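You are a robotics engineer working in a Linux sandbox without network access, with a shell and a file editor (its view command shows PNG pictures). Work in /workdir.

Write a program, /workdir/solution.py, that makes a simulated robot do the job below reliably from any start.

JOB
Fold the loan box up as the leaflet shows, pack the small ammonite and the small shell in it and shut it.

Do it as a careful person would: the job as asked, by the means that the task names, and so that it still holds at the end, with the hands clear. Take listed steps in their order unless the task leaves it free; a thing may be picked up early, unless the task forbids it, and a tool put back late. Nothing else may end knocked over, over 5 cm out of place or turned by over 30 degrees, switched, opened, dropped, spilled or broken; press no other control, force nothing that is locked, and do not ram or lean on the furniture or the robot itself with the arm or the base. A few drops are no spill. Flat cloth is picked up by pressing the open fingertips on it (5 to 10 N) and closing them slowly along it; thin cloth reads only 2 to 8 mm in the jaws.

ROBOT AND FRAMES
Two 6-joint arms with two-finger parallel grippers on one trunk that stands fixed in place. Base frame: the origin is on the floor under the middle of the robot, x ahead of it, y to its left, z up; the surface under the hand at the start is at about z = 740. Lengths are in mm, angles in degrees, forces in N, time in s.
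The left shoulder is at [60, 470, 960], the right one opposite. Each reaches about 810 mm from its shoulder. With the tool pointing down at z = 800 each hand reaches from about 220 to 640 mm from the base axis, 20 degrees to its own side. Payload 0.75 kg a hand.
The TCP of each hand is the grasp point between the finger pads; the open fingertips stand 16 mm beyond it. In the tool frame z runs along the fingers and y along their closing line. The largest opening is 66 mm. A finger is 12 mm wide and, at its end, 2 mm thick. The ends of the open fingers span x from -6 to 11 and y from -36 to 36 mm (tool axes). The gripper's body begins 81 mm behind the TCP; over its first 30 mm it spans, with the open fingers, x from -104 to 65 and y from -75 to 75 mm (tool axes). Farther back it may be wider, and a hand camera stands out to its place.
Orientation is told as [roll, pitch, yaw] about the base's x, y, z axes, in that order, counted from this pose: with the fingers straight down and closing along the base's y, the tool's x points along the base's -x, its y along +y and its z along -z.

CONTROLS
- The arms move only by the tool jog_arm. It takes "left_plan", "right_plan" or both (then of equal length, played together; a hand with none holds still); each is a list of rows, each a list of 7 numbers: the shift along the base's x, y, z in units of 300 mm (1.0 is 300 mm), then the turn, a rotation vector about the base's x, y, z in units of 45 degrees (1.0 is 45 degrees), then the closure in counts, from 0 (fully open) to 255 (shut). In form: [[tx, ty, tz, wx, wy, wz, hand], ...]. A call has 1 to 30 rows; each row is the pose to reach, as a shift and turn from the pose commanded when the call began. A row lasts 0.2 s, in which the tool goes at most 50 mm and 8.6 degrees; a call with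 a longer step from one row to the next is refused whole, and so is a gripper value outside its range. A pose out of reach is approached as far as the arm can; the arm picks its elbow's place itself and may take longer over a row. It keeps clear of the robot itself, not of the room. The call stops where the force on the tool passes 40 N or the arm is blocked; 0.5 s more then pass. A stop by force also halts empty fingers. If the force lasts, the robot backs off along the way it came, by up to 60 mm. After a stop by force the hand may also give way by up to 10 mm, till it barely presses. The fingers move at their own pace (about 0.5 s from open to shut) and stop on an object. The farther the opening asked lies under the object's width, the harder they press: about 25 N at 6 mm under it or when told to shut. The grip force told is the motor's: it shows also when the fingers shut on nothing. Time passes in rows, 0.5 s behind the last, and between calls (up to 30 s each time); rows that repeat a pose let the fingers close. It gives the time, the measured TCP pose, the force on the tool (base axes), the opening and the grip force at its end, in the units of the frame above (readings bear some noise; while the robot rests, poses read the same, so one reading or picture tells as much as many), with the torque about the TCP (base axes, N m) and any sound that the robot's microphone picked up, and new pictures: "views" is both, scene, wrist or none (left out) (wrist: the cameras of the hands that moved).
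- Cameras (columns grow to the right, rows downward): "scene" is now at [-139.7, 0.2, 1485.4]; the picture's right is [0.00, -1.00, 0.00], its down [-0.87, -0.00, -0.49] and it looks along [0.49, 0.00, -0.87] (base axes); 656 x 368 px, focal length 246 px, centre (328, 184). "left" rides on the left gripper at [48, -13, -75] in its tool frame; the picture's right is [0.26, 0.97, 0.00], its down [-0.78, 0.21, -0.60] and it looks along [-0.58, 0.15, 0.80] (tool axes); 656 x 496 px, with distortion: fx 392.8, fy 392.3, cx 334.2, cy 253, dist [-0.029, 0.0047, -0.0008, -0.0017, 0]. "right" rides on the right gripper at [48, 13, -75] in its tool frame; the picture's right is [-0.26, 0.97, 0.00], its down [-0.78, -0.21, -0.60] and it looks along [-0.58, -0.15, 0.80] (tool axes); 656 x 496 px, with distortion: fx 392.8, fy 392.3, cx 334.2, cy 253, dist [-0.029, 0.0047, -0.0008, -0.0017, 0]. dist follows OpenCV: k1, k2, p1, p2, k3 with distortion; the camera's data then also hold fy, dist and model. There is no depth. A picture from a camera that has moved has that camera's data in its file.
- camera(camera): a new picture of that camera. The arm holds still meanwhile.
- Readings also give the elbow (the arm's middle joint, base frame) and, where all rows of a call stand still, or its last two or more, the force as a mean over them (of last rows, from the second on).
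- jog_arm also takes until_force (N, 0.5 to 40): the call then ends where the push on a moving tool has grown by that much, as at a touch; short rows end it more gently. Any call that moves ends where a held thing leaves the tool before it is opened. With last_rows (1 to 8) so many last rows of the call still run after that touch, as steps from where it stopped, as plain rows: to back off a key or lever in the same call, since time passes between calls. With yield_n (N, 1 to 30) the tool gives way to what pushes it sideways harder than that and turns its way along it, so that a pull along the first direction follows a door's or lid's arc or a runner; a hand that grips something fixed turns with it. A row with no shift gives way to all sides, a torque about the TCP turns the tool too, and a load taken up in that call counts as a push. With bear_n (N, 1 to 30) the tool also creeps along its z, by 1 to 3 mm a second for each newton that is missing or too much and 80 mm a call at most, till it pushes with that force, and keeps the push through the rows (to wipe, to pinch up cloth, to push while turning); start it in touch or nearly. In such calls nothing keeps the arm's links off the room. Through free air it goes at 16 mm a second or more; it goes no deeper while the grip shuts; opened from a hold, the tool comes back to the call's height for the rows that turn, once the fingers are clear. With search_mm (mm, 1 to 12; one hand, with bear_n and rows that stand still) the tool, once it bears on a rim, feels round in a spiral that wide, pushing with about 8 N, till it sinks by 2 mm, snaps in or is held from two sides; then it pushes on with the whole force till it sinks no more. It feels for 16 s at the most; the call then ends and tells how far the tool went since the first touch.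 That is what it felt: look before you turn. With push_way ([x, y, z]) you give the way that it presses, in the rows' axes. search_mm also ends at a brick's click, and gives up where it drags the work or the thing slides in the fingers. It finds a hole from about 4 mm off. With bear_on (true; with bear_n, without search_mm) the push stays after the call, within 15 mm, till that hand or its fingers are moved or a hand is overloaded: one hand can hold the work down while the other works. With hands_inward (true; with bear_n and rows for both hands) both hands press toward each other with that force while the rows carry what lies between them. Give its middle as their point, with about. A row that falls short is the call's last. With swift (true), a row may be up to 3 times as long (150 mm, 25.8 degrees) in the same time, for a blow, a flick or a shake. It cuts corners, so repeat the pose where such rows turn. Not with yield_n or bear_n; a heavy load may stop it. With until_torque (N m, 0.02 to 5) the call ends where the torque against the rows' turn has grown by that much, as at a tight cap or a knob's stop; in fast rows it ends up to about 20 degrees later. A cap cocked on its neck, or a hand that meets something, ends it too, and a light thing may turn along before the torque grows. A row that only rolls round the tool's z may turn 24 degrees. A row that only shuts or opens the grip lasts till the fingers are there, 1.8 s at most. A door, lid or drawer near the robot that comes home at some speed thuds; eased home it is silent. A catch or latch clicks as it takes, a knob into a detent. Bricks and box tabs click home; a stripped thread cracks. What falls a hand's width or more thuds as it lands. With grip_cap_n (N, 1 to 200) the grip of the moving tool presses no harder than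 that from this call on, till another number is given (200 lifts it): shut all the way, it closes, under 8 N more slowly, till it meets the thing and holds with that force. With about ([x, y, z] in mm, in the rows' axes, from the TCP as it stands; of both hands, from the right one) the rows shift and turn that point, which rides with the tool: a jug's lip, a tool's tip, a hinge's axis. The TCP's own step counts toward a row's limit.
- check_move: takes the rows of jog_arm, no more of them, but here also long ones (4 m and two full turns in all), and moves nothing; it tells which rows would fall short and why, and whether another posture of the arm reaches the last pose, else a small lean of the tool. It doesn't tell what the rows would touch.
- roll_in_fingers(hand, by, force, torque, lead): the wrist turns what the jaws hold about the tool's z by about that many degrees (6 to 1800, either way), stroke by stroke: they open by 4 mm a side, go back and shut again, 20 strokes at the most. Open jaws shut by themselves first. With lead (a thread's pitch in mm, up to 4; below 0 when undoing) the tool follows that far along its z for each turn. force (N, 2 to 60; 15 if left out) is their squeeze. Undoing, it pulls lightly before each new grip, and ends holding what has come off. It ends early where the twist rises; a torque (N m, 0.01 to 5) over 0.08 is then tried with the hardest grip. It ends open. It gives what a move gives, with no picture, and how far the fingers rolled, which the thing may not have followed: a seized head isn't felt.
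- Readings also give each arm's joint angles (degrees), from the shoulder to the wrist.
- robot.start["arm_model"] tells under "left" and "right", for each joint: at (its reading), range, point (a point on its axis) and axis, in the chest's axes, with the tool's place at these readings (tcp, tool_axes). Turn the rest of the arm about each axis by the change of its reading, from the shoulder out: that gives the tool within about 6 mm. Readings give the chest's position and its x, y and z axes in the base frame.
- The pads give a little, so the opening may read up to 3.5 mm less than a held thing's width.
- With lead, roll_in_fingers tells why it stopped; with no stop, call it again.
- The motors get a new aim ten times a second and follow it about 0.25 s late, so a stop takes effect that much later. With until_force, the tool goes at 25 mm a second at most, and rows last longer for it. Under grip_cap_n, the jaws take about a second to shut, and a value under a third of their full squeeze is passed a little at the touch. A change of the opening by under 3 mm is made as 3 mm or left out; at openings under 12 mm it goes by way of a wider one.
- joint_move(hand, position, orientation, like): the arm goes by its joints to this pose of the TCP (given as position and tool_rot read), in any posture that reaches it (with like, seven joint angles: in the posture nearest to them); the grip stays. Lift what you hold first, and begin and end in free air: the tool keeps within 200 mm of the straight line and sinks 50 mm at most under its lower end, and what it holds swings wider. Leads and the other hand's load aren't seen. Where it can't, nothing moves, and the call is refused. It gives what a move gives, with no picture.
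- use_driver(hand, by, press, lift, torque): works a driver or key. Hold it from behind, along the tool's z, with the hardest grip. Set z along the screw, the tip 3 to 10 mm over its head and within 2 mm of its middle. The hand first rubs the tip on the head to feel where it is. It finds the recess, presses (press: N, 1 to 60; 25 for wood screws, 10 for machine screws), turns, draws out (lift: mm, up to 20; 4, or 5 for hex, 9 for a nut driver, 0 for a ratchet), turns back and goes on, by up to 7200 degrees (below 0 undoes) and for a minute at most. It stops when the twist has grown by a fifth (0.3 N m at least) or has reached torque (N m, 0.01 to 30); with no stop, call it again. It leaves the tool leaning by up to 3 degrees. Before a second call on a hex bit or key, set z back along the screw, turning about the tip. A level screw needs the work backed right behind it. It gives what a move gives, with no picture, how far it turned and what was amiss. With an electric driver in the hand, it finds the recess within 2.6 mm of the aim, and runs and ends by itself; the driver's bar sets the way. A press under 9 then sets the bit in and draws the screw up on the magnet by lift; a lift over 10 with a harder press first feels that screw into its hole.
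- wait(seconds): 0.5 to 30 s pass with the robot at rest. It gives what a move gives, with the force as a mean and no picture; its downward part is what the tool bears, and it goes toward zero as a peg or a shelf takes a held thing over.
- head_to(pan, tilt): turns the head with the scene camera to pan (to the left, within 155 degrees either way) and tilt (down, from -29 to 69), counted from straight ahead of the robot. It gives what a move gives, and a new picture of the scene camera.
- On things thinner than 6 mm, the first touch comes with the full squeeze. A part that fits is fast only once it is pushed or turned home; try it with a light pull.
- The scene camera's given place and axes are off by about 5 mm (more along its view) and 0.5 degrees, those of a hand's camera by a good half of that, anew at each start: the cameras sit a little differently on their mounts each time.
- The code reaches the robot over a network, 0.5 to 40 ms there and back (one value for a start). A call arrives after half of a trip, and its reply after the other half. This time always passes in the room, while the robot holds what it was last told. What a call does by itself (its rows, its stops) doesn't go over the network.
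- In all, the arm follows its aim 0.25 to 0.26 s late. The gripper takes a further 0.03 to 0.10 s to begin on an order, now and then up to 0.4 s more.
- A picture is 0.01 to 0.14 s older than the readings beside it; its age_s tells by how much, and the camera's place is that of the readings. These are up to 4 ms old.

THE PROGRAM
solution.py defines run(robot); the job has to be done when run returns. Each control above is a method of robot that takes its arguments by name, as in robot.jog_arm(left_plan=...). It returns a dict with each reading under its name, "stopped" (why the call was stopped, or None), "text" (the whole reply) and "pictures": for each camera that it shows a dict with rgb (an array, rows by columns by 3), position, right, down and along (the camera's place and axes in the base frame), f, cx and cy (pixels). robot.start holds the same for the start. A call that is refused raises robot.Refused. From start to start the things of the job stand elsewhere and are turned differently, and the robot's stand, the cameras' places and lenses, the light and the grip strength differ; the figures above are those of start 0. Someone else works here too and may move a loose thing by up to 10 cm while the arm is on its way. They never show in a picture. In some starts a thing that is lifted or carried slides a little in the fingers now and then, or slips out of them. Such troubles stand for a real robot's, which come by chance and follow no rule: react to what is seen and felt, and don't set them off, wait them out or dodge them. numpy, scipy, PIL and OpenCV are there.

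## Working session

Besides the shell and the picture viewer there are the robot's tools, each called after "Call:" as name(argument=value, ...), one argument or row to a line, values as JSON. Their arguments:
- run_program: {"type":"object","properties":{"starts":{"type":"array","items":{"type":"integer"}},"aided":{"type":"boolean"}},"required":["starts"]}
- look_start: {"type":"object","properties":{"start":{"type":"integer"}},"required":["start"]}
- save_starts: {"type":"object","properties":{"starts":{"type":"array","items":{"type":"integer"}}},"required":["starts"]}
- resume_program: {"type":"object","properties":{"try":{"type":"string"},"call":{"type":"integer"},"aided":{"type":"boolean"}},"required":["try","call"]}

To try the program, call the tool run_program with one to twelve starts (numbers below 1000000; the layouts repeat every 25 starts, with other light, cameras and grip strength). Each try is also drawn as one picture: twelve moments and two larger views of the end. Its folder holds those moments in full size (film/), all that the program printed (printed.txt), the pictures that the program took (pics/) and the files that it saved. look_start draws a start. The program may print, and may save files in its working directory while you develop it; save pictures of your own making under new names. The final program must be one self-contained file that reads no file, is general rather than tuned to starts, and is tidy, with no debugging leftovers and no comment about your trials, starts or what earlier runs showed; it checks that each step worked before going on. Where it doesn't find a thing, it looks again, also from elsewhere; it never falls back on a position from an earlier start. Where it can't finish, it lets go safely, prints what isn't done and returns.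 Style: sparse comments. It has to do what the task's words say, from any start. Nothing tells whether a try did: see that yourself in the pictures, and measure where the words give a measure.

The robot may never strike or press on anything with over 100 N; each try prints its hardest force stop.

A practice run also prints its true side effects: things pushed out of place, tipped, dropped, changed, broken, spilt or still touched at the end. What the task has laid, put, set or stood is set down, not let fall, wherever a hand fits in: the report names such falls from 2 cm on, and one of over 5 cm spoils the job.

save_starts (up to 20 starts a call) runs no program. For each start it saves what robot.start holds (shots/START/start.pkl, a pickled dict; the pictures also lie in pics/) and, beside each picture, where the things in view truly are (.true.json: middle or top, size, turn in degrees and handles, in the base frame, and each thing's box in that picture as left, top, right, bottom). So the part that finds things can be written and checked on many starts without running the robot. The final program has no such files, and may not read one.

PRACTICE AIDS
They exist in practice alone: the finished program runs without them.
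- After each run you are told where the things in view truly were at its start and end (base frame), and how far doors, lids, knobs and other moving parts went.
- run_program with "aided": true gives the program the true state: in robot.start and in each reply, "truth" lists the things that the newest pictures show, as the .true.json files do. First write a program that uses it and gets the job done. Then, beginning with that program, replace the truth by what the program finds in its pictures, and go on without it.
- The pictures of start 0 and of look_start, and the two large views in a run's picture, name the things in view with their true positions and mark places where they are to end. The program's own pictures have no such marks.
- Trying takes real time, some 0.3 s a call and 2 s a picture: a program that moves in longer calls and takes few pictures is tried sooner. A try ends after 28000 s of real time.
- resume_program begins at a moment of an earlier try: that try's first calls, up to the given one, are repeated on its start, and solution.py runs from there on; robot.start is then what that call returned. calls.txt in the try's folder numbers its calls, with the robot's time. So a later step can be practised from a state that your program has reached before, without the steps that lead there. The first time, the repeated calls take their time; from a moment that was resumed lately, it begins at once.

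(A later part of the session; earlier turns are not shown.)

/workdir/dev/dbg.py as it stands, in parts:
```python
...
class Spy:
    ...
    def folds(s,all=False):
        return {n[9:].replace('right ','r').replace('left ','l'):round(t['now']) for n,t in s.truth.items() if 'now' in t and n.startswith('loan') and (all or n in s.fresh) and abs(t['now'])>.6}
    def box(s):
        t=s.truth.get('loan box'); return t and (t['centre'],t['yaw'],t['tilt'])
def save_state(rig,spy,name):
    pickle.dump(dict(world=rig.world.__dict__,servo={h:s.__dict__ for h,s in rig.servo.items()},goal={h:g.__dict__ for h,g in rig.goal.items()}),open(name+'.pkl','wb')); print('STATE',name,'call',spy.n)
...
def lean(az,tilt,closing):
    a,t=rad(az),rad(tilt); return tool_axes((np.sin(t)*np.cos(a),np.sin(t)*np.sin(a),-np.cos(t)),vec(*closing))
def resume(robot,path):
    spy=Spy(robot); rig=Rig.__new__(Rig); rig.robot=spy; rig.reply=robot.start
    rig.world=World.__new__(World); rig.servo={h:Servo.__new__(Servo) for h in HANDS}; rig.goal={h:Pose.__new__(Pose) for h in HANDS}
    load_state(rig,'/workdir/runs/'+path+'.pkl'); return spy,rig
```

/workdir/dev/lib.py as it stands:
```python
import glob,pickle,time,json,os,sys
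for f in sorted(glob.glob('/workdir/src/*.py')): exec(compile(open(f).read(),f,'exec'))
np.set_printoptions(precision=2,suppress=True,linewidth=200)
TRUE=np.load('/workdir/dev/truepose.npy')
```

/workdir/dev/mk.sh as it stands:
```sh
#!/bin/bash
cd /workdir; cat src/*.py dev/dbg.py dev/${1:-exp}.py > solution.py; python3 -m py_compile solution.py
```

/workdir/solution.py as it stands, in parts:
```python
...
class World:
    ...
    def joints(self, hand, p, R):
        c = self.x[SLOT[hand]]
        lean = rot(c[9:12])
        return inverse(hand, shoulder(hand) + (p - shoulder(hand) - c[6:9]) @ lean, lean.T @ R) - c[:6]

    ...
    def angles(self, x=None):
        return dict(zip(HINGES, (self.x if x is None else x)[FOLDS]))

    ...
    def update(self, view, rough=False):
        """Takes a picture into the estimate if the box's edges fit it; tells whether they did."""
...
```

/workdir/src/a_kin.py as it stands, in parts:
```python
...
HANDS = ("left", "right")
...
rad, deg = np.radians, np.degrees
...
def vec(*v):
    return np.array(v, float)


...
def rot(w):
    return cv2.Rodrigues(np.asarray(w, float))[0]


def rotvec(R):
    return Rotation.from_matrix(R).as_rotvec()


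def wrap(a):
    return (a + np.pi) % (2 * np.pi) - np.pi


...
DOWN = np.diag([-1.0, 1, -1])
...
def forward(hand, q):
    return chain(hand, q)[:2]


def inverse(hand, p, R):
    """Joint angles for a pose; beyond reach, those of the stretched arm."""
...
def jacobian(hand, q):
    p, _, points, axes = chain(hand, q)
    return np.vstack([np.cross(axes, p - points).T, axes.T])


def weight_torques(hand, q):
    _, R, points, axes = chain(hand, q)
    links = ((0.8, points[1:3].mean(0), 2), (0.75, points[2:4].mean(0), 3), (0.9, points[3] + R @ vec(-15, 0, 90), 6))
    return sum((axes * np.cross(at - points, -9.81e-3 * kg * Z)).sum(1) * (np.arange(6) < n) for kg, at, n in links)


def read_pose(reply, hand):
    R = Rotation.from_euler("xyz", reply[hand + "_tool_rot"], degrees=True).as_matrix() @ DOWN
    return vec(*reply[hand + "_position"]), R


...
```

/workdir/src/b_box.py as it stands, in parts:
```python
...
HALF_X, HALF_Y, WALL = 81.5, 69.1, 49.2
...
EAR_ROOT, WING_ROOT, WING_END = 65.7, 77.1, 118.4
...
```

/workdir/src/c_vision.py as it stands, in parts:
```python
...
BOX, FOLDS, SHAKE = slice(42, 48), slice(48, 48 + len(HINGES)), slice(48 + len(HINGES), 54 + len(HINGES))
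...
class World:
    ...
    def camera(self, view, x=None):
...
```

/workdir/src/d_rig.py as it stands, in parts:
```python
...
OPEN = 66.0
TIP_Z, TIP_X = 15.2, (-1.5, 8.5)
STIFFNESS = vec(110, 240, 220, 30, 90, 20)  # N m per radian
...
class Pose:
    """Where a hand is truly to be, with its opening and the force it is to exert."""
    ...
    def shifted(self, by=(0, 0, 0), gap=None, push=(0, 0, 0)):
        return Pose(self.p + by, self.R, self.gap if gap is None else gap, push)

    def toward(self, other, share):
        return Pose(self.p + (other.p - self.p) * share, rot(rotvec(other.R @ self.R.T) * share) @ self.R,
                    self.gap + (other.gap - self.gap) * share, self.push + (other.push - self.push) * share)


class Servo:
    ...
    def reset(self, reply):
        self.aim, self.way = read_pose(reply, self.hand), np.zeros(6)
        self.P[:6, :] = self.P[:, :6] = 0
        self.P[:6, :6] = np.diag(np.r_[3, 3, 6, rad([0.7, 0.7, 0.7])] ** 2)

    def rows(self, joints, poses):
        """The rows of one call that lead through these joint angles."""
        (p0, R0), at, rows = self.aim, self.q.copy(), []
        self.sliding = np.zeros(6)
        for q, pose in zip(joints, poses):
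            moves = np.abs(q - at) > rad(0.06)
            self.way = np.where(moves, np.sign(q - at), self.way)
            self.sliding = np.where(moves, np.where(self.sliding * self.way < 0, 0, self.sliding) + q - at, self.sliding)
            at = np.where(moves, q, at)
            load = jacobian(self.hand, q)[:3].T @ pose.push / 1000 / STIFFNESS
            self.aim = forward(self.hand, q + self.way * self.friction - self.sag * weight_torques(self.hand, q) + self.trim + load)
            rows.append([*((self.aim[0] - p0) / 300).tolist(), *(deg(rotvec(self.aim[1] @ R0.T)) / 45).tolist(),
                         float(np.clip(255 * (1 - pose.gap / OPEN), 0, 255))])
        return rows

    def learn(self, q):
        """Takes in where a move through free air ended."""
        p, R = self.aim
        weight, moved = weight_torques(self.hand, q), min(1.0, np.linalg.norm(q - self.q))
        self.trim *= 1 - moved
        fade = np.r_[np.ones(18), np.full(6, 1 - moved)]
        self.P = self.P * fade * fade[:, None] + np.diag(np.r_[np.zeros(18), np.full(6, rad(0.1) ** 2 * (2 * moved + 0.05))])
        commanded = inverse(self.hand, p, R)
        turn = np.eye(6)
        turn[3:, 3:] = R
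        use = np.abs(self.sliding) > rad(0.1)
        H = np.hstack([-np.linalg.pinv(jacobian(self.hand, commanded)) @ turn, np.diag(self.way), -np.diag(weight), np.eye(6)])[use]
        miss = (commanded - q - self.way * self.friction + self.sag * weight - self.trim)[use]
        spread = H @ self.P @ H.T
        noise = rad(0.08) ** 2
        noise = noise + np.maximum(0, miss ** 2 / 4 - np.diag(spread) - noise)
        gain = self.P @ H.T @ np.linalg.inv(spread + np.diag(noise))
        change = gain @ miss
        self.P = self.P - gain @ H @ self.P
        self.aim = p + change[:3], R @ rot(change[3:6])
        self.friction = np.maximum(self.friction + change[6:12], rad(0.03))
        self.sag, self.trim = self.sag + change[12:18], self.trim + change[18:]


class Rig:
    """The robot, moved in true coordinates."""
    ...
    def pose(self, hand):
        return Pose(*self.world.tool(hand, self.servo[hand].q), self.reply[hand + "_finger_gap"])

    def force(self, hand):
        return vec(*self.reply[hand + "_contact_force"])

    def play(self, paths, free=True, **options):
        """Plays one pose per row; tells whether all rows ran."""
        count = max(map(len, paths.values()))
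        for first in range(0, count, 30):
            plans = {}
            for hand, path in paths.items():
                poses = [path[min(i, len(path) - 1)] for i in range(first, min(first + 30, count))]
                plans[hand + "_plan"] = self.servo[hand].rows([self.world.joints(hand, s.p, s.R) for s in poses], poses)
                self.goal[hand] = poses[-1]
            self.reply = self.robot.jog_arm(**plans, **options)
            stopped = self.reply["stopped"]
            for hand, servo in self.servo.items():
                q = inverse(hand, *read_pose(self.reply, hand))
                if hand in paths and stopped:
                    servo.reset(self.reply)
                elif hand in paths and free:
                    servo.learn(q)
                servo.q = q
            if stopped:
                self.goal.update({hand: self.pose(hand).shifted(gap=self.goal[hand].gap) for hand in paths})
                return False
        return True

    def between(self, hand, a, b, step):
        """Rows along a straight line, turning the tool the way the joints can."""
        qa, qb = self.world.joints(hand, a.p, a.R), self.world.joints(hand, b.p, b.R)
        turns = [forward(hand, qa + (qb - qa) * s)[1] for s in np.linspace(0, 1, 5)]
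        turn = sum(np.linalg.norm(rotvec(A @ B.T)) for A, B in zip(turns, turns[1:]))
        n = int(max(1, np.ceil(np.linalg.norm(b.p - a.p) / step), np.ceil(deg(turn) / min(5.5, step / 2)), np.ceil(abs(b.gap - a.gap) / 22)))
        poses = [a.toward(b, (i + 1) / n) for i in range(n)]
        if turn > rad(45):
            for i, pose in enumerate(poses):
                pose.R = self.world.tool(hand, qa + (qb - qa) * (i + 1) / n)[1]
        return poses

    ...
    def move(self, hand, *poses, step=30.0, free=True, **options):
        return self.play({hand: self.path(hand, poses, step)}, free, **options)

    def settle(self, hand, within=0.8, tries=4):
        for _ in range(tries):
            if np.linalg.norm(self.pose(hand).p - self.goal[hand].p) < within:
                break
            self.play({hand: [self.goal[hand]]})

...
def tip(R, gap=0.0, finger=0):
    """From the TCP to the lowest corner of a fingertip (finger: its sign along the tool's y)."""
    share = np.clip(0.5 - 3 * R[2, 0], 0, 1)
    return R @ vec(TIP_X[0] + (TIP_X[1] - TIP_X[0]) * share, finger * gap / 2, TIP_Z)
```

```bash
cd /workdir/dev && cat > stiff.py <<'E'
from lib import *
def track(logs,hand):
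    p=np.zeros(3); R=DOWN.copy(); out=[]
    for name,kw,r in logs:
        if name=='jog_arm' and hand+'_plan' in kw:
            row=vec(*kw[hand+'_plan'][-1]); p=p+row[:3]*300; R=rot(rad(row[3:6]*45))@R
        if hand+'_position' in r and name=='jog_arm':
            out.append((p.copy(),R.copy(),inverse(hand,*read_pose(r,hand)),vec(*r[hand+'_contact_force']),vec(*r[hand+'_ft_torque'])))
    return out
L=pickle.load(open('../runs/007_start1/log.pkl','rb'))[:15]+pickle.load(open('../runs/009_start1/log.pkl','rb'))
from scipy.optimize import least_squares
for hand in ('right',):
    T=track(L,hand)[1:]
    tau=np.array([jacobian(hand,q).T@np.r_[F/1000,M] for p,R,q,F,M in T])
    def dq(x): return np.array([inverse(hand,p+x[:3],R)-q for p,R,q,F,M in T])
    G=np.array([weight_torques(hand,q) for p,R,q,F,M in T])
    def res(x):
        d=dq(x); out=[]
        for j in range(6):
            A=np.c_[d[:,j],np.ones(len(d))]; c=np.linalg.lstsq(A,-tau[:,j],rcond=None)[0]; out.append(A@c+tau[:,j])
        return np.concatenate(out)
    x=np.array(read_pose(pickle.load(open('../shots/1/start.pkl','rb')),hand)[0])+Z*10
    d=dq(x)
    for j in range(6):
        A=np.c_[d[:,j],np.ones(len(d))]; c=np.linalg.lstsq(A,-tau[:,j],rcond=None)[0]; print(j,c,np.std(A@c+tau[:,j]))
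    for a,b in zip(deg(d),tau): print(a,b)
E
python3 stiff.py
```

```text
0 [87.34 -0.  ] 0.37970877613089926
1 [2.73 0.32] 1.0144657936420358
2 [106.5    0.24] 0.6907609198615055
3 [18.68 -0.05] 0.15402438730536075
4 [45.24  0.33] 0.9045074301734907
5 [ 5.65 -0.02] 0.027605231903797506
[-0.18 -0.35 -0.12  0.15  0.07  0.14] [ 0.38 -0.48 -0.15  0.24  0.19  0.03]
[-0.18 -0.35 -0.12  0.15  0.07  0.14] [ 0.12 -0.61 -0.41  0.22  0.09  0.04]
[-0.18 -0.35 -0.12  0.15  0.07  0.14] [ 0.35 -0.34 -0.18  0.2   0.1   0.03]
[-0.18 -0.35 -0.12  0.15  0.07  0.14] [ 0.27 -0.32 -0.24  0.22  0.    0.04]
[-0.18 -0.35 -0.12  0.15  0.07  0.14] [-0.06 -0.37 -0.31  0.06 -0.    0.04]
[-0.18 -0.35 -0.12  0.15  0.07  0.14] [ 0.31 -0.17 -0.22  0.21 -0.05  0.02]
[-0.18 -0.35 -0.12  0.15  0.07  0.14] [ 0.11 -0.17 -0.03  0.05  0.06  0.03]
[ 0.09 -0.98  0.03  0.21 -0.33  0.66] [ 0.84  0.47  0.97 -0.07  0.88 -0.05]
[ 0.12 -0.79  0.54  0.49 -0.83 -0.13] [-0.23  0.32  0.45 -0.2   0.32  0.04]
[ 0.1  -0.61 -0.35  0.3   0.04  0.43] [ 0.04 -0.2   0.33 -0.01  0.46  0.01]
[ 0.12 -0.86 -0.51 -0.09 -0.14  0.66] [ 0.5   0.47  1.24 -0.09  1.15 -0.05]
[ 0.09 -2.35 -0.35  0.22 -0.18  0.54] [-0.01  0.51  0.11 -0.06 -0.19 -0.03]
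[ 0.08 -2.33  0.01  0.42 -0.36 -0.2 ] [-0.02  0.23  0.22 -0.12  0.1   0.02]
[ 0.29 -0.54  0.69 -0.24 -0.5   0.33] [-1.08 -4.54 -2.22  0.39  0.14  0.02]
[ 1.54 -1.7   1.33  0.13  0.12  0.11] [-1.81 -3.51 -3.09  0.18 -1.54 -0.09]
[ 1.43 -1.96  0.66  0.14  0.76  1.02] [-2.82 -1.81 -2.55 -0.3  -1.92 -0.11]
[ 1.46 -1.89  0.03  0.16  1.05  1.17] [-2.63 -1.72 -2.52 -0.24 -1.9  -0.07]
[ 1.48 -2.42  0.79  0.43  0.13  0.6 ] [-1.73 -0.26 -1.36 -0.35 -1.43 -0.09]
[ 1.47 -2.69  1.09  0.57 -0.27  0.43] [-1.85 -0.42 -2.02 -0.21 -2.06 -0.06]
[ 1.5  -2.44  0.56  0.43  0.31  0.11] [-2.42 -0.54 -2.29 -0.22 -2.25  0.03]
[ 0.08 -2.43  0.26  0.18 -0.19  0.83] [ 0.01 -0.04 -0.8   0.13 -0.82 -0.06]
[-0.11 -2.27 -0.13  0.07  0.03  0.59] [-0.47  0.22 -0.85  0.02 -0.99 -0.03]
[-0.22 -1.03 -0.01  0.15 -0.56  0.48] [ 0.82  0.55  1.1  -0.05  0.93 -0.01]
[-0.24 -0.95 -0.11  0.18 -0.6  -0.09] [ 0.39  0.18  1.03 -0.06  1.13  0.03]
[ 0.35 -2.62  0.5   0.28 -0.45  0.03] [-1.05 -0.13 -1.1  -0.15 -1.09  0.01]
[ 0.29 -2.69  0.8   0.03 -0.64  0.6 ] [-1.06 -0.19 -1.22 -0.06 -1.14 -0.02]
[ 0.25 -2.43  0.16  0.3  -0.1   0.15] [-0.41  0.31 -0.93 -0.01 -1.06  0.  ]
[-0.19 -0.61 -0.64 -0.05 -0.17  0.55] [ 0.58  0.27  1.08 -0.07  0.95  0.  ]
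[ 0.33 -2.46  0.39  0.39 -0.41  0.16] [-1.1  -0.2  -1.12 -0.09 -0.94  0.02]
[-0.3  -0.75 -0.69  0.01 -0.01  0.62] [ 0.46  0.59  1.12 -0.13  0.78 -0.02]
[ 0.19 -2.29  0.36  0.28 -0.31 -0.13] [-0.47  0.11 -0.86  0.04 -0.79  0.04]
[-0.27 -0.82 -0.43 -0.05 -0.03  0.4 ] [ 0.6  -0.02  0.8   0.01  0.76 -0.02]
[ 0.14 -2.44  0.49  0.39 -0.4  -0.01] [-0.69  0.2  -0.97 -0.   -0.93  0.01]
[-0.31 -0.89 -0.22  0.14 -0.2   0.49] [ 0.63 -0.27  0.83  0.    0.88 -0.03]
[ 0.2  -2.18  0.09  0.39 -0.07  0.09] [-0.14 -0.07 -0.98  0.19 -0.73 -0.01]
[-0.32 -0.58 -0.82 -0.01  0.4   0.47] [ 0.62  0.33  0.86 -0.05  0.61 -0.04]
[ 0.27 -2.53  0.6   0.24 -0.48 -0.08] [-0.    0.39 -0.62  0.08 -0.66 -0.  ]
[-0.33 -0.48 -0.76  0.13  0.2   0.39] [ 0.33  0.67  1.04 -0.22  0.59 -0.03]
[ 0.33 -2.25  0.21  0.32 -0.19  0.15] [-0.26  0.2  -0.52  0.11 -0.47  0.06]
[-0.35 -0.64 -0.61  0.08  0.    0.68] [ 0.44  0.46  0.99 -0.18  0.63 -0.07]
```

```bash
cd /workdir && sed -i 's/TIP_Z, TIP_X = 15.2, (-1.5, 8.5)/TIP_Z, TIP_X = 16.2, (-1.5, 8.5)/' src/d_rig.py && cat > dev/exp.py <<'E'
def run(robot):
    spy,rig=resume(robot,'007_start1/a'); w=rig.world
    w.x[BOX.start:BOX.start+2]+=(-0.7,-0.5)
    o,B=w.box(); bx,by=B[:,0],B[:,1]
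    def show(tag,h='right'):
        p=rig.pose(h); print(tag,'out',(p.p+tip(p.R,p.gap,f)-o)@B,'in',(p.p+tip(p.R,p.gap,-f)-o)@B,'gap',p.gap,rig.reply[h+'_gripper_force'],'F',rig.force(h)@B,spy.folds(True),spy.box()[0],spy.box()[2])
    rig.move('left',rig.goal['left'].shifted(Z*30),rig.goal['left'].shifted((0,120,140)))
    R0=lean(100,20,bx)
    f=1 if R0[:,1]@bx<0 else -1
    def at(th,gap,down=0,dz=0,ask=None):
        R=rot(by*rad(th))@R0
        return Pose(o+B@vec(-HALF_X+9,0,1.5+dz)-tip(R,gap,-f),R,gap if ask is None else ask,push=-down*Z)
    print((at(10,66).p+tip(at(10,66).R,66,f)-o)@B)
    rig.move('right',rig.goal['right'].shifted(Z*20),at(-2.6,66,dz=20),at(-2.6,66,dz=5),step=15); rig.settle('right'); show('above')
    spy.camera(camera='scene'); save_state(rig,spy,'a')
    rig.move('right',at(-2.6,66,12),step=2,free=False); show('down')
    rig.play({'right':[at(-2.6,66-i*2,12,ask=0) for i in range(1,5)]+[at(-2.6,58,12,ask=0)]*4},free=False,grip_cap_n=6); show('squeeze')
    spy.camera(camera='right')
    for th in (3,10,17,24,30):
        g=rig.pose('right').gap
        rig.move('right',at(th,g,12,ask=0),step=5,free=False); show(th)
    spy.camera(camera='right'); show('')
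    rig.move('right',at(30,66,0,dz=1),step=5,free=False); show('open')
    spy.camera(camera='right'); show('')
    pickle.dump(spy.log,open('log.pkl','wb'))
E
dev/mk.sh
```

```text
(no output)
```

Call:
resume_program(
  try="007_start1",
  call=15,
  aided=true,
)

```text
start 1: the program crashed; ended at 20 s after 1 calls; force stops 0; side effects: loan box is still touched; picture: runs/010_start1/film.png
truly, at the start (base frame, mm): loan box middle [360.0, -92.0, 741.0], turned -170.0 degrees; small ammonite middle [420.0, 243.0, 751.0], turned -99.0 degrees; loan box inside top [360.0, -94.0, 743.0], turned -170.0 degrees; small shell middle [359.0, 117.0, 751.0], turned 174.0 degrees; loan box right side middle [255.0, -110.0, 741.0], turned to -0.0 degrees (shut 90.0, open 0.0); loan box back wall middle [376.0, -184.0, 741.0], turned to -0.0 degrees (shut 90.0, open 0.0); loan box front wall middle [343.0, 1.0, 741.0], turned to -0.0 degrees (shut 90.0, open 0.0); loan box right back ear middle [271.0, -202.0, 741.0], turned to 0.0 degrees (shut 90.0, open 0.0); loan box wall top middle [339.0, 28.0, 741.0], turned to -0.0 degrees (shut 90.0, open 0.0); loan box right front ear middle [239.0, -17.0, 741.0], turned to -0.0 degrees (shut 90.0, open 0.0); loan box left side middle [464.0, -73.0, 741.0], turned to -0.0 degrees (shut 90.0, open 0.0); loan box inner wall middle [334.0, 55.0, 741.0], turned to 0.0 degrees (shut 90.0, open 0.0); loan box left back ear middle [480.0, -165.0, 741.0], turned to 0.0 degrees (shut 90.0, open 0.0); loan box left front ear middle [448.0, 20.0, 741.0], turned to -0.0 degrees (shut 90.0, open 0.0); loan box lid middle [391.0, -271.0, 741.0], turned to 0.0 degrees (shut 90.0, open 0.0); loan box right lid wing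 middle [298.0, -291.0, 741.0], turned to 0.0 degrees (shut 90.0, open 0.0)
truly, at the end (base frame, mm): loan box middle [360.0, -93.0, 741.0], turned -170.0 degrees; small ammonite middle [420.0, 243.0, 751.0], turned -99.0 degrees; loan box inside top [360.0, -95.0, 743.0], turned -170.0 degrees; small shell middle [359.0, 117.0, 751.0], turned 174.0 degrees; loan box left side middle [465.0, -74.0, 742.0], turned to 0.0 degrees (shut 90.0, open 0.0); loan box front wall middle [344.0, -1.0, 742.0], turned to 0.0 degrees (shut 90.0, open 0.0); loan box wall top middle [339.0, 27.0, 742.0], turned to -0.0 degrees (shut 90.0, open 0.0); loan box left back ear middle [481.0, -166.0, 742.0], turned to 0.0 degrees (shut 90.0, open 0.0); loan box right front ear middle [239.0, -18.0, 742.0], turned to 0.0 degrees (shut 90.0, open 0.0); loan box right side middle [255.0, -111.0, 742.0], turned to 0.0 degrees (shut 90.0, open 0.0); loan box inner wall middle [334.0, 54.0, 742.0], turned to -0.0 degrees (shut 90.0, open 0.0); loan box left front ear middle [448.0, 19.0, 742.0], turned to 0.0 degrees (shut 90.0, open 0.0); loan box back wall middle [376.0, -185.0, 741.0], turned to 0.0 degrees (shut 90.0, open 0.0); loan box left lid wing middle [486.0, -259.0, 742.0], turned to 0.0 degrees (shut 90.0, open 0.0); loan box right back ear middle [272.0, -203.0, 742.0], turned to 0.0 degrees (shut 90.0, open 0.0); loan box lid middle [392.0, -272.0, 741.0], turned to -0.0 degrees (shut 90.0, open 0.0)
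truly, parts that move: loan box right side turns from 90 (shut) to 0 (open) degrees: -0 at the start, -0 to -0 on the way, 0 at the end; loan box back wall turns from 90 (shut) to 0 (open) degrees: -0 at the start, -0 to -0 on the way, 0 at the end; loan box front wall turns from 90 (shut) to 0 (open) degrees: -0 at the start, -0 to -0 on the way, 0 at the end; loan box right back ear turns from 90 (shut) to 0 (open) degrees: 0 at the start, 0 to 0 on the way, 0 at the end; loan box wall top turns from 90 (shut) to 0 (open) degrees: -0 at the start, -0 to -0 on the way, -0 at the end; loan box right front ear turns from 90 (shut) to 0 (open) degrees: -0 at the start, -0 to -0 on the way, 0 at the end; loan box left side turns from 90 (shut) to 0 (open) degrees: -0 at the start, -0 to -0 on the way, 0 at the end; loan box inner wall turns from 90 (shut) to 0 (open) degrees: 0 at the start, 0 to 0 on the way, -0 at the end
Traceback (most recent call last):
  File "solution.py", line 623, in run
    rig.move('left',rig.goal['left'].shifted(Z*30),rig.goal['left'].shifted((0,120,140)))
    ~~~~~~~~^^^^^^^^^^^^^^^^^^^^^^^^^^^^^^^^^^^^^^^^^^^^^^^^^^^^^^^^^^^^^^^^^^^^^^^^^^^^^
  File "solution.py", line 570, in move
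    return self.play({hand: self.path(hand, poses, step)}, free, **options)
           ~~~~~~~~~^^^^^^^^^^^^^^^^^^^^^^^^^^^^^^^^^^^^^^^^^^^^^^^^^^^^^^^
  File "solution.py", line 540, in play
    self.reply = self.robot.jog_arm(**plans, **options)
                 ~~~~~~~~~~~~~~~~~~^^^^^^^^^^^^^^^^^^^^
  File "solution.py", line 597, in f
    r=getattr(s.r,name)(**kw); s.n+=1; s.see(r); s.log.append((name,kw,r))
Refused: row 1 steps farther than a row can; nothing moved
```

```bash
cd /workdir && python3 - <<'E'
s=open('src/d_rig.py').read()
a=s.index("    def rows(self, joints, poses):"); b=s.index("    def learn(self, q):")
s=s[:a]+'''    def commands(self, joints, poses):
        """What to command, row by row, to pass through these joint angles."""
        at, aims = self.q.copy(), []
        self.sliding = np.zeros(6)
        for q, pose in zip(joints, poses):
            moves = np.abs(q - at) > rad(0.06)
            self.way = np.where(moves, np.sign(q - at), self.way)
            self.sliding = np.where(moves, np.where(self.sliding * self.way < 0, 0, self.sliding) + q - at, self.sliding)
            at = np.where(moves, q, at)
            load = jacobian(self.hand, q)[:3].T @ pose.push / 1000 / STIFFNESS
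            aim = q + self.way * self.friction - self.sag * weight_torques(self.hand, q) + self.trim + load
            aims.append(Pose(*forward(self.hand, aim), pose.gap))
        return aims

    def rows(self, aims):
        (p, R), self.aim = self.aim, (aims[-1].p, aims[-1].R)
        return [[*((a.p - p) / 300).tolist(), *(deg(rotvec(a.R @ R.T)) / 45).tolist(),
                 float(np.clip(255 * (1 - a.gap / OPEN), 0, 255))] for a in aims]

'''+s[b:]
a=s.index("    def play(self"); b=s.index("    def between(self")
s=s[:a]+'''    def play(self, paths, free=True, **options):
        """Plays one pose per row; tells whether all rows ran."""
        count, aims, rows = max(map(len, paths.values())), {}, {hand: [] for hand in paths}
        for hand, path in paths.items():
            servo, path = self.servo[hand], path + path[-1:] * (count - len(path))
            aims[hand] = [Pose(*servo.aim, path[0].gap), *servo.commands([self.world.joints(hand, s.p, s.R) for s in path], path)]
            self.goal[hand] = path[-1]
        for i in range(count):
            n = 1 + int(max(max(np.linalg.norm(a[i + 1].p - a[i].p) / 49, deg(angle_between(a[i + 1].R, a[i].R)) / 8.4)
                            for a in aims.values()))
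            for hand, a in aims.items():
                rows[hand] += [a[i].toward(a[i + 1], (k + 1) / n) for k in range(n)]
        count = max(map(len, rows.values()))
        for first in range(0, count, 30):
            plans = {hand + "_plan": self.servo[hand].rows(rows[hand][first:first + 30]) for hand in paths}
            self.reply = self.robot.jog_arm(**plans, **options)
            stopped = self.reply["stopped"]
            for hand, servo in self.servo.items():
                q = inverse(hand, *read_pose(self.reply, hand))
                if hand in paths and stopped:
                    servo.reset(self.reply)
                elif hand in paths and free and first + 30 >= count:
                    servo.learn(q)
                servo.q = q
            if stopped:
                self.goal.update({hand: self.pose(hand).shifted(gap=self.goal[hand].gap) for hand in paths})
                return False
        return True

'''+s[b:]
open('src/d_rig.py','w').write(s)
s=open('src/a_kin.py').read()
s=s.replace('''def wrap(a):''','''def angle_between(A, B):
    return np.arccos(np.clip(((A * B).sum() - 1) / 2, -1, 1))


def wrap(a):''')
open('src/a_kin.py','w').write(s)
E
dev/mk.sh
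cat > dev/fake.py <<'E'
# dry run of solution.py against an ideal robot, to catch slips of the pen
import sys,pickle,runpy,os,numpy as np
os.makedirs('/tmp/dry',exist_ok=True); os.chdir('/tmp/dry')
G=runpy.run_path('/workdir/solution.py')
from scipy.spatial.transform import Rotation
class Refused(Exception): pass
class Fake:
    Refused=Refused
    def __init__(s,start): s.start=start; s.r=dict(start); s.r['stopped']=None; s.r['text']=''; s.aim={}
    def jog_arm(s,**kw):
        s.r=dict(s.r)
        for h in ('left','right'):
            if h+'_plan' in kw:
                rows=np.array(kw[h+'_plan']); d=np.diff(np.vstack([np.zeros(7),rows]),axis=0)
                assert len(rows)<=30 and (np.linalg.norm(d[:,:3],axis=1)*300<50.01).all()
                p,R=G['read_pose'](s.r,h); p=p+rows[-1,:3]*300; R=G['rot'](np.radians(rows[-1,3:6]*45))@R
                s.r[h+'_position']=list(p); s.r[h+'_tool_rot']=list(Rotation.from_matrix(R@G['DOWN']).as_euler('xyz',degrees=True)); s.r[h+'_finger_gap']=66*(1-rows[-1,6]/255)
        return s.r
    def __getattr__(s,n): return lambda **kw: {**s.r,'pictures':s.start['pictures']}
st=pickle.load(open('/workdir/shots/%s/start.pkl'%(sys.argv[1] if len(sys.argv)>1 else 1),'rb'))
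G['run'](Fake(st))
E
python3 dev/fake.py 2>&1 | tail -5
```

```text
                                                                                                                       ~~~~^^^^^^^^^
  File "/workdir/solution.py", line 636, in show
    p=rig.pose(h); print(tag,'out',(p.p+tip(p.R,p.gap,f)-o)@B,'in',(p.p+tip(p.R,p.gap,-f)-o)@B,'gap',p.gap,rig.reply[h+'_gripper_force'],'F',rig.force(h)@B,spy.folds(True),spy.box()[0],spy.box()[2])
                                                                                                                                                                            ~~~~~~~~~^^^
TypeError: 'NoneType' object is not subscriptable
```

```bash
cd /workdir && sed -i "s/t=s.truth.get('loan box'); return t and (t\['centre'\],t\['yaw'\],t\['tilt'\])/t=s.truth.get('loan box'); return (t['centre'],t['yaw'],t['tilt']) if t else (0,0,0)/" dev/dbg.py && dev/mk.sh && python3 dev/fake.py 2>&1 | head -3 | cut -c1-150; python3 dev/fake.py 2>&1 | tail -1 | cut -c1-100
```

```text
   [1] 
[-137.5    0.    13. ]
   [2] 
 out [ 46.2  11.9 242.6] in [ 32.5 -52.6 244.6] gap 66.0 0.0 F [ 0.2  0.2 -0.2] {} 0 0
```

Call:
resume_program(
  try="007_start1",
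  call=15,
  aided=true,
)

```text
start 1: the program ran to its end; ended at 38 s after 18 calls; force stops 0; side effects: loan box is still touched; picture: runs/011_start1/film.png
truly, at the start (base frame, mm): loan box middle [360.0, -92.0, 741.0], turned -170.0 degrees; small ammonite middle [420.0, 243.0, 751.0], turned -99.0 degrees; loan box inside top [360.0, -94.0, 743.0], turned -170.0 degrees; small shell middle [359.0, 117.0, 751.0], turned 174.0 degrees; loan box right side middle [255.0, -110.0, 741.0], turned to -0.0 degrees (shut 90.0, open 0.0); loan box back wall middle [376.0, -184.0, 741.0], turned to -0.0 degrees (shut 90.0, open 0.0); loan box front wall middle [343.0, 1.0, 741.0], turned to -0.0 degrees (shut 90.0, open 0.0); loan box right back ear middle [271.0, -202.0, 741.0], turned to 0.0 degrees (shut 90.0, open 0.0); loan box wall top middle [339.0, 28.0, 741.0], turned to -0.0 degrees (shut 90.0, open 0.0); loan box right front ear middle [239.0, -17.0, 741.0], turned to -0.0 degrees (shut 90.0, open 0.0); loan box left side middle [464.0, -73.0, 741.0], turned to -0.0 degrees (shut 90.0, open 0.0); loan box inner wall middle [334.0, 55.0, 741.0], turned to 0.0 degrees (shut 90.0, open 0.0); loan box left back ear middle [480.0, -165.0, 741.0], turned to 0.0 degrees (shut 90.0, open 0.0); loan box left front ear middle [448.0, 20.0, 741.0], turned to -0.0 degrees (shut 90.0, open 0.0); loan box lid middle [391.0, -271.0, 741.0], turned to 0.0 degrees (shut 90.0, open 0.0); loan box right lid wing middle [298.0, -291.0, 741.0], turned to 0.0 degrees (shut 90.0, open 0.0)
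truly, at the end (base frame, mm): loan box middle [359.0, -88.0, 742.0], turned -171.0 degrees; small ammonite middle [420.0, 243.0, 751.0], turned -99.0 degrees; loan box inside top [359.0, -90.0, 743.0], turned -171.0 degrees; small shell middle [359.0, 117.0, 751.0], turned 174.0 degrees; loan box left side middle [464.0, -71.0, 742.0], turned to 0.1 degrees (shut 90.0, open 0.0); loan box left back ear middle [479.0, -163.0, 742.0], turned to 0.1 degrees (shut 90.0, open 0.0); loan box left front ear middle [448.0, 23.0, 742.0], turned to 0.1 degrees (shut 90.0, open 0.0); loan box front wall middle [344.0, 4.0, 742.0], turned to 0.1 degrees (shut 90.0, open 0.0); loan box back wall middle [375.0, -181.0, 742.0], turned to -0.0 degrees (shut 90.0, open 0.0); loan box wall top middle [339.0, 32.0, 742.0], turned to 0.0 degrees (shut 90.0, open 0.0); loan box inner wall middle [335.0, 59.0, 742.0], turned to -0.0 degrees (shut 90.0, open 0.0); loan box left lid wing middle [484.0, -255.0, 742.0], turned to 0.0 degrees (shut 90.0, open 0.0); loan box right side middle [254.0, -106.0, 742.0], turned to 0.0 degrees (shut 90.0, open 0.0); loan box right front ear middle [239.0, -12.0, 742.0], turned to 0.0 degrees (shut 90.0, open 0.0); loan box lid middle [389.0, -268.0, 741.0], turned to -0.0 degrees (shut 90.0, open 0.0); loan box right back ear middle [270.0, -198.0, 742.0], turned to 0.0 degrees (shut 90.0, open 0.0)
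truly, parts that move: loan box right side turns from 90 (shut) to 0 (open) degrees: -0 at the start, -0 to -0 on the way, 0 at the end; loan box back wall turns from 90 (shut) to 0 (open) degrees: -0 at the start, -0 to -0 on the way, -0 at the end; loan box front wall turns from 90 (shut) to 0 (open) degrees: -0 at the start, -0 to 0.1 on the way, 0.1 at the end; loan box right back ear turns from 90 (shut) to 0 (open) degrees: 0 at the start, 0 to 0 on the way, 0 at the end; loan box wall top turns from 90 (shut) to 0 (open) degrees: -0 at the start, -0 to -0 on the way, 0 at the end; loan box right front ear turns from 90 (shut) to 0 (open) degrees: -0 at the start, -0 to -0 on the way, 0 at the end; loan box left side turns from 90 (shut) to 0 (open) degrees: -0 at the start, -0 to 6.6 on the way, 0.1 at the end; loan box inner wall turns from 90 (shut) to 0 (open) degrees: 0 at the start, 0 to 0 on the way, -0 at the end
[-137.5    0.    13. ]
above out [-138.8    0.2    2.5] in [-72.8   0.6   5.2] gap 66.0 0.0 F [-0.   1.1  0.4] {} [360.0, -92.0, 742.0] 0
   [7] taken
STATE a call 7
down out [-137.6    1.6   -1.2] in [-73.1   2.2   1.8] gap 64.5 0.1 F [11.1  5.8 20. ] {} [360.0, -92.0, 742.0] 0
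squeeze out [-133.     1.6   -0.3] in [-75.    2.    1.6] gap 58.0 5.1 F [-3.8 -2.   9.3] {} [362.0, -91.0, 741.0] 0
   [10] taken
3 out [-132.1    2.7    4.8] in [-74.5   2.6   1.4] gap 57.7 3.7 F [-5.7 -4.5  7.5] {'lside': 7} [361.0, -91.0, 741.0] 0
10 out [-119.5    1.9    9.3] in [-76.1   2.5   1.7] gap 44.0 0.2 F [ 0.6  1.  13.3] {} [362.0, -91.0, 741.0] 0
17 out [-104.1    2.2    9.4] in [-79.4   2.2   2.1] gap 25.7 0.1 F [ 0.2  0.8 10.1] {} [365.0, -90.0, 741.0] 0
24 out [-82.7   3.    2.6] in [-82.7   3.    2.6] gap 0.0 0.0 F [-0.6 -0.8  3.3] {} [367.0, -89.0, 741.0] 0
30 out [-76.7   4.6   2. ] in [-76.7   4.6   2. ] gap 0.0 1.9 F [-5.2 -1.4  8.1] {} [364.0, -91.0, 741.0] 0
   [16] taken
 out [-76.7   4.6   2. ] in [-76.7   4.6   2. ] gap 0.0 1.9 F [-5.2 -1.4  8.1] {} [364.0, -91.0, 741.0] 0
open out [-129.7   -0.9   35.9] in [-72.5  -0.6   2.9] gap 66.0 0.0 F [2.6 1.8 3.4] {} [359.0, -88.0, 742.0] 0
   [18] taken
 out [-129.7   -0.9   35.9] in [-72.5  -0.6   2.9] gap 66.0 0.0 F [2.6 1.8 3.4] {} [359.0, -88.0, 742.0] 0
```

```bash
cd /workdir && ls runs/011_start1/pics; cat > dev/cat.py <<'E'
import sys,cv2,numpy as np
ims=[cv2.imread(p) for p in sys.argv[2:]]
n=int(sys.argv[1]); h=max(i.shape[0] for i in ims); w=max(i.shape[1] for i in ims)
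ims=[cv2.copyMakeBorder(i,0,h-i.shape[0],0,w-i.shape[1],cv2.BORDER_CONSTANT) for i in ims]
while len(ims)%n: ims.append(np.zeros_like(ims[0]))
cv2.imwrite('/workdir/m.png',np.vstack([np.hstack(ims[i:i+n]) for i in range(0,len(ims),n)]))
E
python3 dev/cat.py 2 $(ls runs/011_start1/pics/*right.png | tail -3 | head -1) runs/009_start1/pics/0[1-9]*right.png
```

```text
020_scene.json
020_scene.png
028_scene.json
028_scene.png
031_right.json
031_right.png
038_right.json
038_right.png
041_right.json
041_right.png
```

View /workdir/m.png

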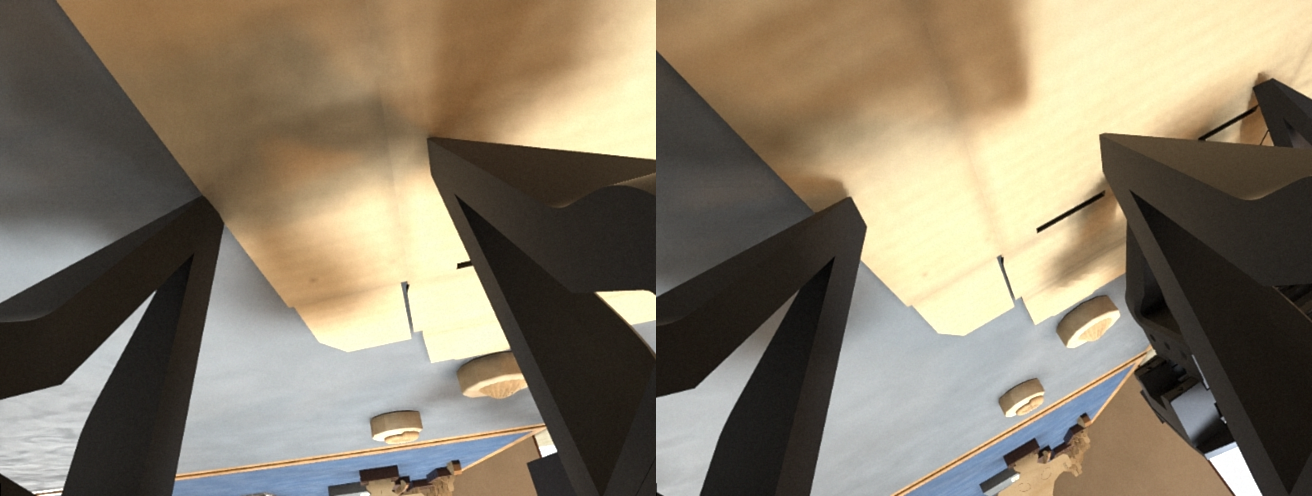

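```bash
cd /workdir && python3 - <<'E'
s=open('src/d_rig.py').read()
s=s.replace('''    def commands(self, joints, poses):
        """What to command, row by row, to pass through these joint angles."""
        at, aims = self.q.copy(), []''','''    def commands(self, joints, poses, at):
        """What to command, row by row, to pass through these joint angles."""
        aims = []''')
s=s.replace('''            aims[hand] = [Pose(*servo.aim, path[0].gap), *servo.commands([self.world.joints(hand, s.p, s.R) for s in path], path)]
''','''            last, *joints = [self.world.joints(hand, s.p, s.R) for s in (self.goal[hand], *path)]
            aims[hand] = [Pose(*servo.aim, path[0].gap), *servo.commands(joints, path, servo.q if free else last)]
''')
open('src/d_rig.py','w').write(s)
s=open('dev/exp.py').read()
a=s.index("    rig.move('left'"); b=s.index("    R0=")
s=s[:a]+s[b:]
a=s.index("    print((at(10"); 
s=s[:a]+'''    rig.move('right',at(-2.6,66,18),step=2,free=False); show('down')
    rig.play({'right':[at(-2.6,66-i*2,18,ask=0) for i in range(1,5)]+[at(-2.6,58,18,ask=0)]*4},free=False,grip_cap_n=14); show('squeeze')
    for th in (0,3,6,9,12,16,20,25,30):
        g=rig.pose('right').gap
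        rig.move('right',at(th,g,18,ask=0),step=5,free=False); show(th)
    spy.camera(camera='right'); show('')
    rig.move('right',at(30,66,0,dz=1),step=5,free=False); show('open')
    spy.camera(camera='right'); show('')
    pickle.dump(spy.log,open('log.pkl','wb'))
'''
s=s.replace("007_start1/a","011_start1/a").replace("+=(-0.7,-0.5)","+=(0,0)")
open('dev/exp.py','w').write(s)
E
dev/mk.sh;  python3 dev/fake.py 2>&1 | tail -1 | cut -c1-100; cat runs/011_start1/calls.txt | sed -n '1,2p;20,24p'
```

```text
 out [ 37.   37.9 266. ] in [ 25.7 -27.  270.2] gap 66.0 0.0 F [ 0.2  0.2 -0.2] {} 0 0
1 4.6 s jog_arm
2 8.6 s jog_arm
20 26.2 s jog_arm
21 27.0 s jog_arm
22 27.0 s camera
23 28.1 s jog_arm
24 30.3 s jog_arm
```

Call:
resume_program(
  try="011_start1",
  call=22,
  aided=true,
)

```text
start 1: the program ran to its end; ended at 42 s after 14 calls; force stops 0; side effects: loan box left side is still touched; picture: runs/012_start1/film.png
truly, at the start (base frame, mm): loan box middle [360.0, -92.0, 741.0], turned -170.0 degrees; small ammonite middle [420.0, 243.0, 751.0], turned -99.0 degrees; loan box inside top [360.0, -94.0, 743.0], turned -170.0 degrees; small shell middle [359.0, 117.0, 751.0], turned 174.0 degrees; loan box right side middle [255.0, -110.0, 741.0], turned to -0.0 degrees (shut 90.0, open 0.0); loan box back wall middle [376.0, -184.0, 741.0], turned to -0.0 degrees (shut 90.0, open 0.0); loan box front wall middle [343.0, 1.0, 741.0], turned to -0.0 degrees (shut 90.0, open 0.0); loan box right back ear middle [271.0, -202.0, 741.0], turned to 0.0 degrees (shut 90.0, open 0.0); loan box wall top middle [339.0, 28.0, 741.0], turned to -0.0 degrees (shut 90.0, open 0.0); loan box right front ear middle [239.0, -17.0, 741.0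], turned to -0.0 degrees (shut 90.0, open 0.0); loan box left side middle [464.0, -73.0, 741.0], turned to -0.0 degrees (shut 90.0, open 0.0); loan box inner wall middle [334.0, 55.0, 741.0], turned to 0.0 degrees (shut 90.0, open 0.0); loan box left back ear middle [480.0, -165.0, 741.0], turned to 0.0 degrees (shut 90.0, open 0.0); loan box left front ear middle [448.0, 20.0, 741.0], turned to -0.0 degrees (shut 90.0, open 0.0); loan box lid middle [391.0, -271.0, 741.0], turned to 0.0 degrees (shut 90.0, open 0.0); loan box right lid wing middle [298.0, -291.0, 741.0], turned to 0.0 degrees (shut 90.0, open 0.0)
truly, at the end (base frame, mm): loan box middle [348.0, -92.0, 742.0], turned -171.0 degrees; small ammonite middle [420.0, 243.0, 751.0], turned -99.0 degrees; loan box inside top [348.0, -94.0, 743.0], turned -171.0 degrees; small shell middle [359.0, 117.0, 751.0], turned 174.0 degrees; loan box left side middle [453.0, -75.0, 742.0], turned to 0.0 degrees (shut 90.0, open 0.0); loan box left back ear middle [467.0, -167.0, 742.0], turned to 0.6 degrees (shut 90.0, open 0.0); loan box left front ear middle [437.0, 19.0, 742.0], turned to 0.1 degrees (shut 90.0, open 0.0); loan box front wall middle [333.0, 1.0, 742.0], turned to 0.1 degrees (shut 90.0, open 0.0); loan box back wall middle [363.0, -185.0, 742.0], turned to 0.0 degrees (shut 90.0, open 0.0); loan box wall top middle [328.0, 28.0, 742.0], turned to -0.0 degrees (shut 90.0, open 0.0); loan box inner wall middle [324.0, 55.0, 742.0], turned to -0.0 degrees (shut 90.0, open 0.0); loan box left lid wing middle [472.0, -260.0, 742.0], turned to 0.0 degrees (shut 90.0, open 0.0); loan box right front ear middle [228.0, -15.0, 742.0], turned to 0.0 degrees (shut 90.0, open 0.0); loan box lid middle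 [377.0, -272.0, 742.0], turned to 0.0 degrees (shut 90.0, open 0.0); loan box right side middle [243.0, -109.0, 742.0], turned to 0.0 degrees (shut 90.0, open 0.0); loan box right back ear middle [258.0, -201.0, 742.0], turned to 0.1 degrees (shut 90.0, open 0.0)
truly, parts that move: loan box right side turns from 90 (shut) to 0 (open) degrees: -0 at the start, -0 to -0 on the way, 0 at the end; loan box back wall turns from 90 (shut) to 0 (open) degrees: -0 at the start, -0 to -0 on the way, 0 at the end; loan box front wall turns from 90 (shut) to 0 (open) degrees: -0 at the start, -0 to 0.1 on the way, 0.1 at the end; loan box right back ear turns from 90 (shut) to 0 (open) degrees: 0 at the start, 0 to 0.1 on the way, 0.1 at the end; loan box wall top turns from 90 (shut) to 0 (open) degrees: -0 at the start, -0 to -0 on the way, -0 at the end; loan box right front ear turns from 90 (shut) to 0 (open) degrees: -0 at the start, -0 to -0 on the way, 0 at the end; loan box left side turns from 90 (shut) to 0 (open) degrees: -0 at the start, -0 to 1.4 on the way, 0 at the end; loan box inner wall turns from 90 (shut) to 0 (open) degrees: 0 at the start, 0 to 0 on the way, -0 at the end
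down out [-138.4    1.6   -1.3] in [-73.4   2.7   1.4] gap 65.1 0.1 F [ 8.3  4.4 23.7] {} [360.0, -92.0, 741.0] 0
squeeze out [-129.7    3.4    0.6] in [-82.4   3.7   1.6] gap 47.4 9.8 F [-4.7 -2.1 12. ] {'lside': 1} [359.0, -92.0, 741.0] 0
0 out [-116.     6.2    2. ] in [-82.2   6.2   1.5] gap 33.8 0.1 F [-1.8  0.2 14.4] {} [355.0, -93.0, 741.0] 0
3 out [-87.    5.3   1.7] in [-87.    5.3   1.7] gap 0.0 3.9 F [ 1.2  2.1 16.4] {} [358.0, -93.0, 742.0] 0
6 out [-81.4   7.5   1.7] in [-81.4   7.5   1.7] gap 0.0 0.3 F [-6.3 -1.8 11.7] {} [354.0, -95.0, 741.0] 0
9 out [-80.    7.9   1.7] in [-80.    7.9   1.7] gap 0.0 0.3 F [-5.8 -1.5 13.1] {} [353.0, -96.0, 741.0] 0
12 out [-79.8   7.7   1.7] in [-79.8   7.7   1.7] gap 0.0 0.1 F [-6.3 -0.6 12.5] {} [352.0, -96.0, 742.0] 0
16 out [-79.7   7.8   1.8] in [-79.7   7.8   1.8] gap 0.0 0.1 F [-5.3 -0.9 12.5] {} [352.0, -96.0, 742.0] 0
20 out [-79.3   8.1   1.9] in [-79.3   8.1   1.9] gap 0.0 0.0 F [-6.3 -0.1 10.5] {} [352.0, -96.0, 741.0] 0
25 out [-79.3   8.1   1.9] in [-79.3   8.1   1.9] gap 0.0 0.0 F [-6.2 -0.  11.6] {} [352.0, -96.0, 741.0] 0
30 out [-78.9   8.    2.1] in [-78.9   8.    2.1] gap 0.0 0.0 F [-4.7 -0.7 13.8] {} [352.0, -96.0, 742.0] 0
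   [12] taken
 out [-78.9   8.    2.1] in [-78.9   8.    2.1] gap 0.0 0.0 F [-4.7 -0.7 13.8] {} [352.0, -96.0, 741.0] 0
open out [-131.4    1.8   35.9] in [-74.5   1.5   3. ] gap 65.7 0.0 F [2.  1.6 3.6] {} [348.0, -92.0, 741.0] 0
   [14] taken
 out [-131.4    1.8   35.9] in [-74.5   1.5   3. ] gap 65.7 0.0 F [2.  1.6 3.6] {} [348.0, -92.0, 741.0] 0
```

```bash
cd /workdir && cat > dev/exp.py <<'E'
def run(robot):
    spy=Spy(robot); rig=Rig(spy); w=rig.world
    w.x,w.P=pickle.load(open('/workdir/dev/cal1.pkl','rb'))
    w.x[BOX.start:BOX.start+2]+=(-0.7,-0.5)
    o,B=w.box(); bx,by=B[:,0],B[:,1]
    def show(tag,h='right'):
        p=rig.pose(h); print(tag,'tip',(p.p+tip(p.R,p.gap,f)-o)@B,'err',(p.p-rig.goal[h].p)@B,'F',rig.force(h)@B,spy.folds(True),spy.box()[0])
    Rl=lean(-70,42,-bx); Rr=lean(100,8,-by)
    if abs(w.joints('right',o,Rr)[5])>1.6: Rr=lean(100,8,by)
    f=1 if Rr[:,1]@by>0 else -1
    rig.goal={h:rig.pose(h) for h in HANDS}
    hold=Pose(o+B@vec(-70,-45,1.5)-tip(Rl),Rl); print(deg(w.joints('left',hold.p,Rl)),deg(w.joints('right',o,Rr)))
    rig.move('right',Pose((420,-260,900),Rr))
    rig.move('left',hold.shifted(Z*100),hold.shifted(Z*10)); rig.settle('left')
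    rig.move('left',hold.shifted(push=-16*Z),step=3,free=False); show('hold','left')
    def at(r,th,push=0,dz=0,down=0):
        d=vec(0,np.cos(rad(th)),np.sin(rad(th)))
        return Pose(o+B@(vec(-102,EAR_ROOT,dz)+d*r)-tip(Rr,OPEN,f),Rr,push=-push*(B@d)-down*Z)
    rig.move('right',at(65,0,dz=60),at(65,0,dz=5)); rig.settle('right'); show('r')
    spy.camera(camera='scene'); save_state(rig,spy,'a')
    rig.move('right',at(63,0,dz=-1.5,down=2),step=2,free=False); show('down')
    rig.move('right',at(57,0,5,dz=-1.5,down=2),step=2,free=False); show('in')
    for th in (4,8,12,16,20,25,30,35,40):
        rig.move('right',at(57,th,5,dz=-1.5),step=2,free=False); show(th)
    spy.camera(camera='right')
    rig.move('right',at(70,35),step=3,free=False); show('off')
    spy.camera(camera='right'); show('')
    spy.wait(seconds=10); spy.camera(camera='right'); show('')
    save_state(rig,spy,'b')
    pickle.dump(spy.log,open('log.pkl','wb'))
E
dev/mk.sh;  python3 dev/fake.py 2>&1 | head -1 | cut -c1-100; python3 dev/fake.py 2>&1 | tail -1 | cut -c1-100
```

```text
[ 48.9  49.8  81.7  61.3  17.9 -80.6] [47.7 42.  91.  11.4 43.7 31.9]
STATE b call 25
```

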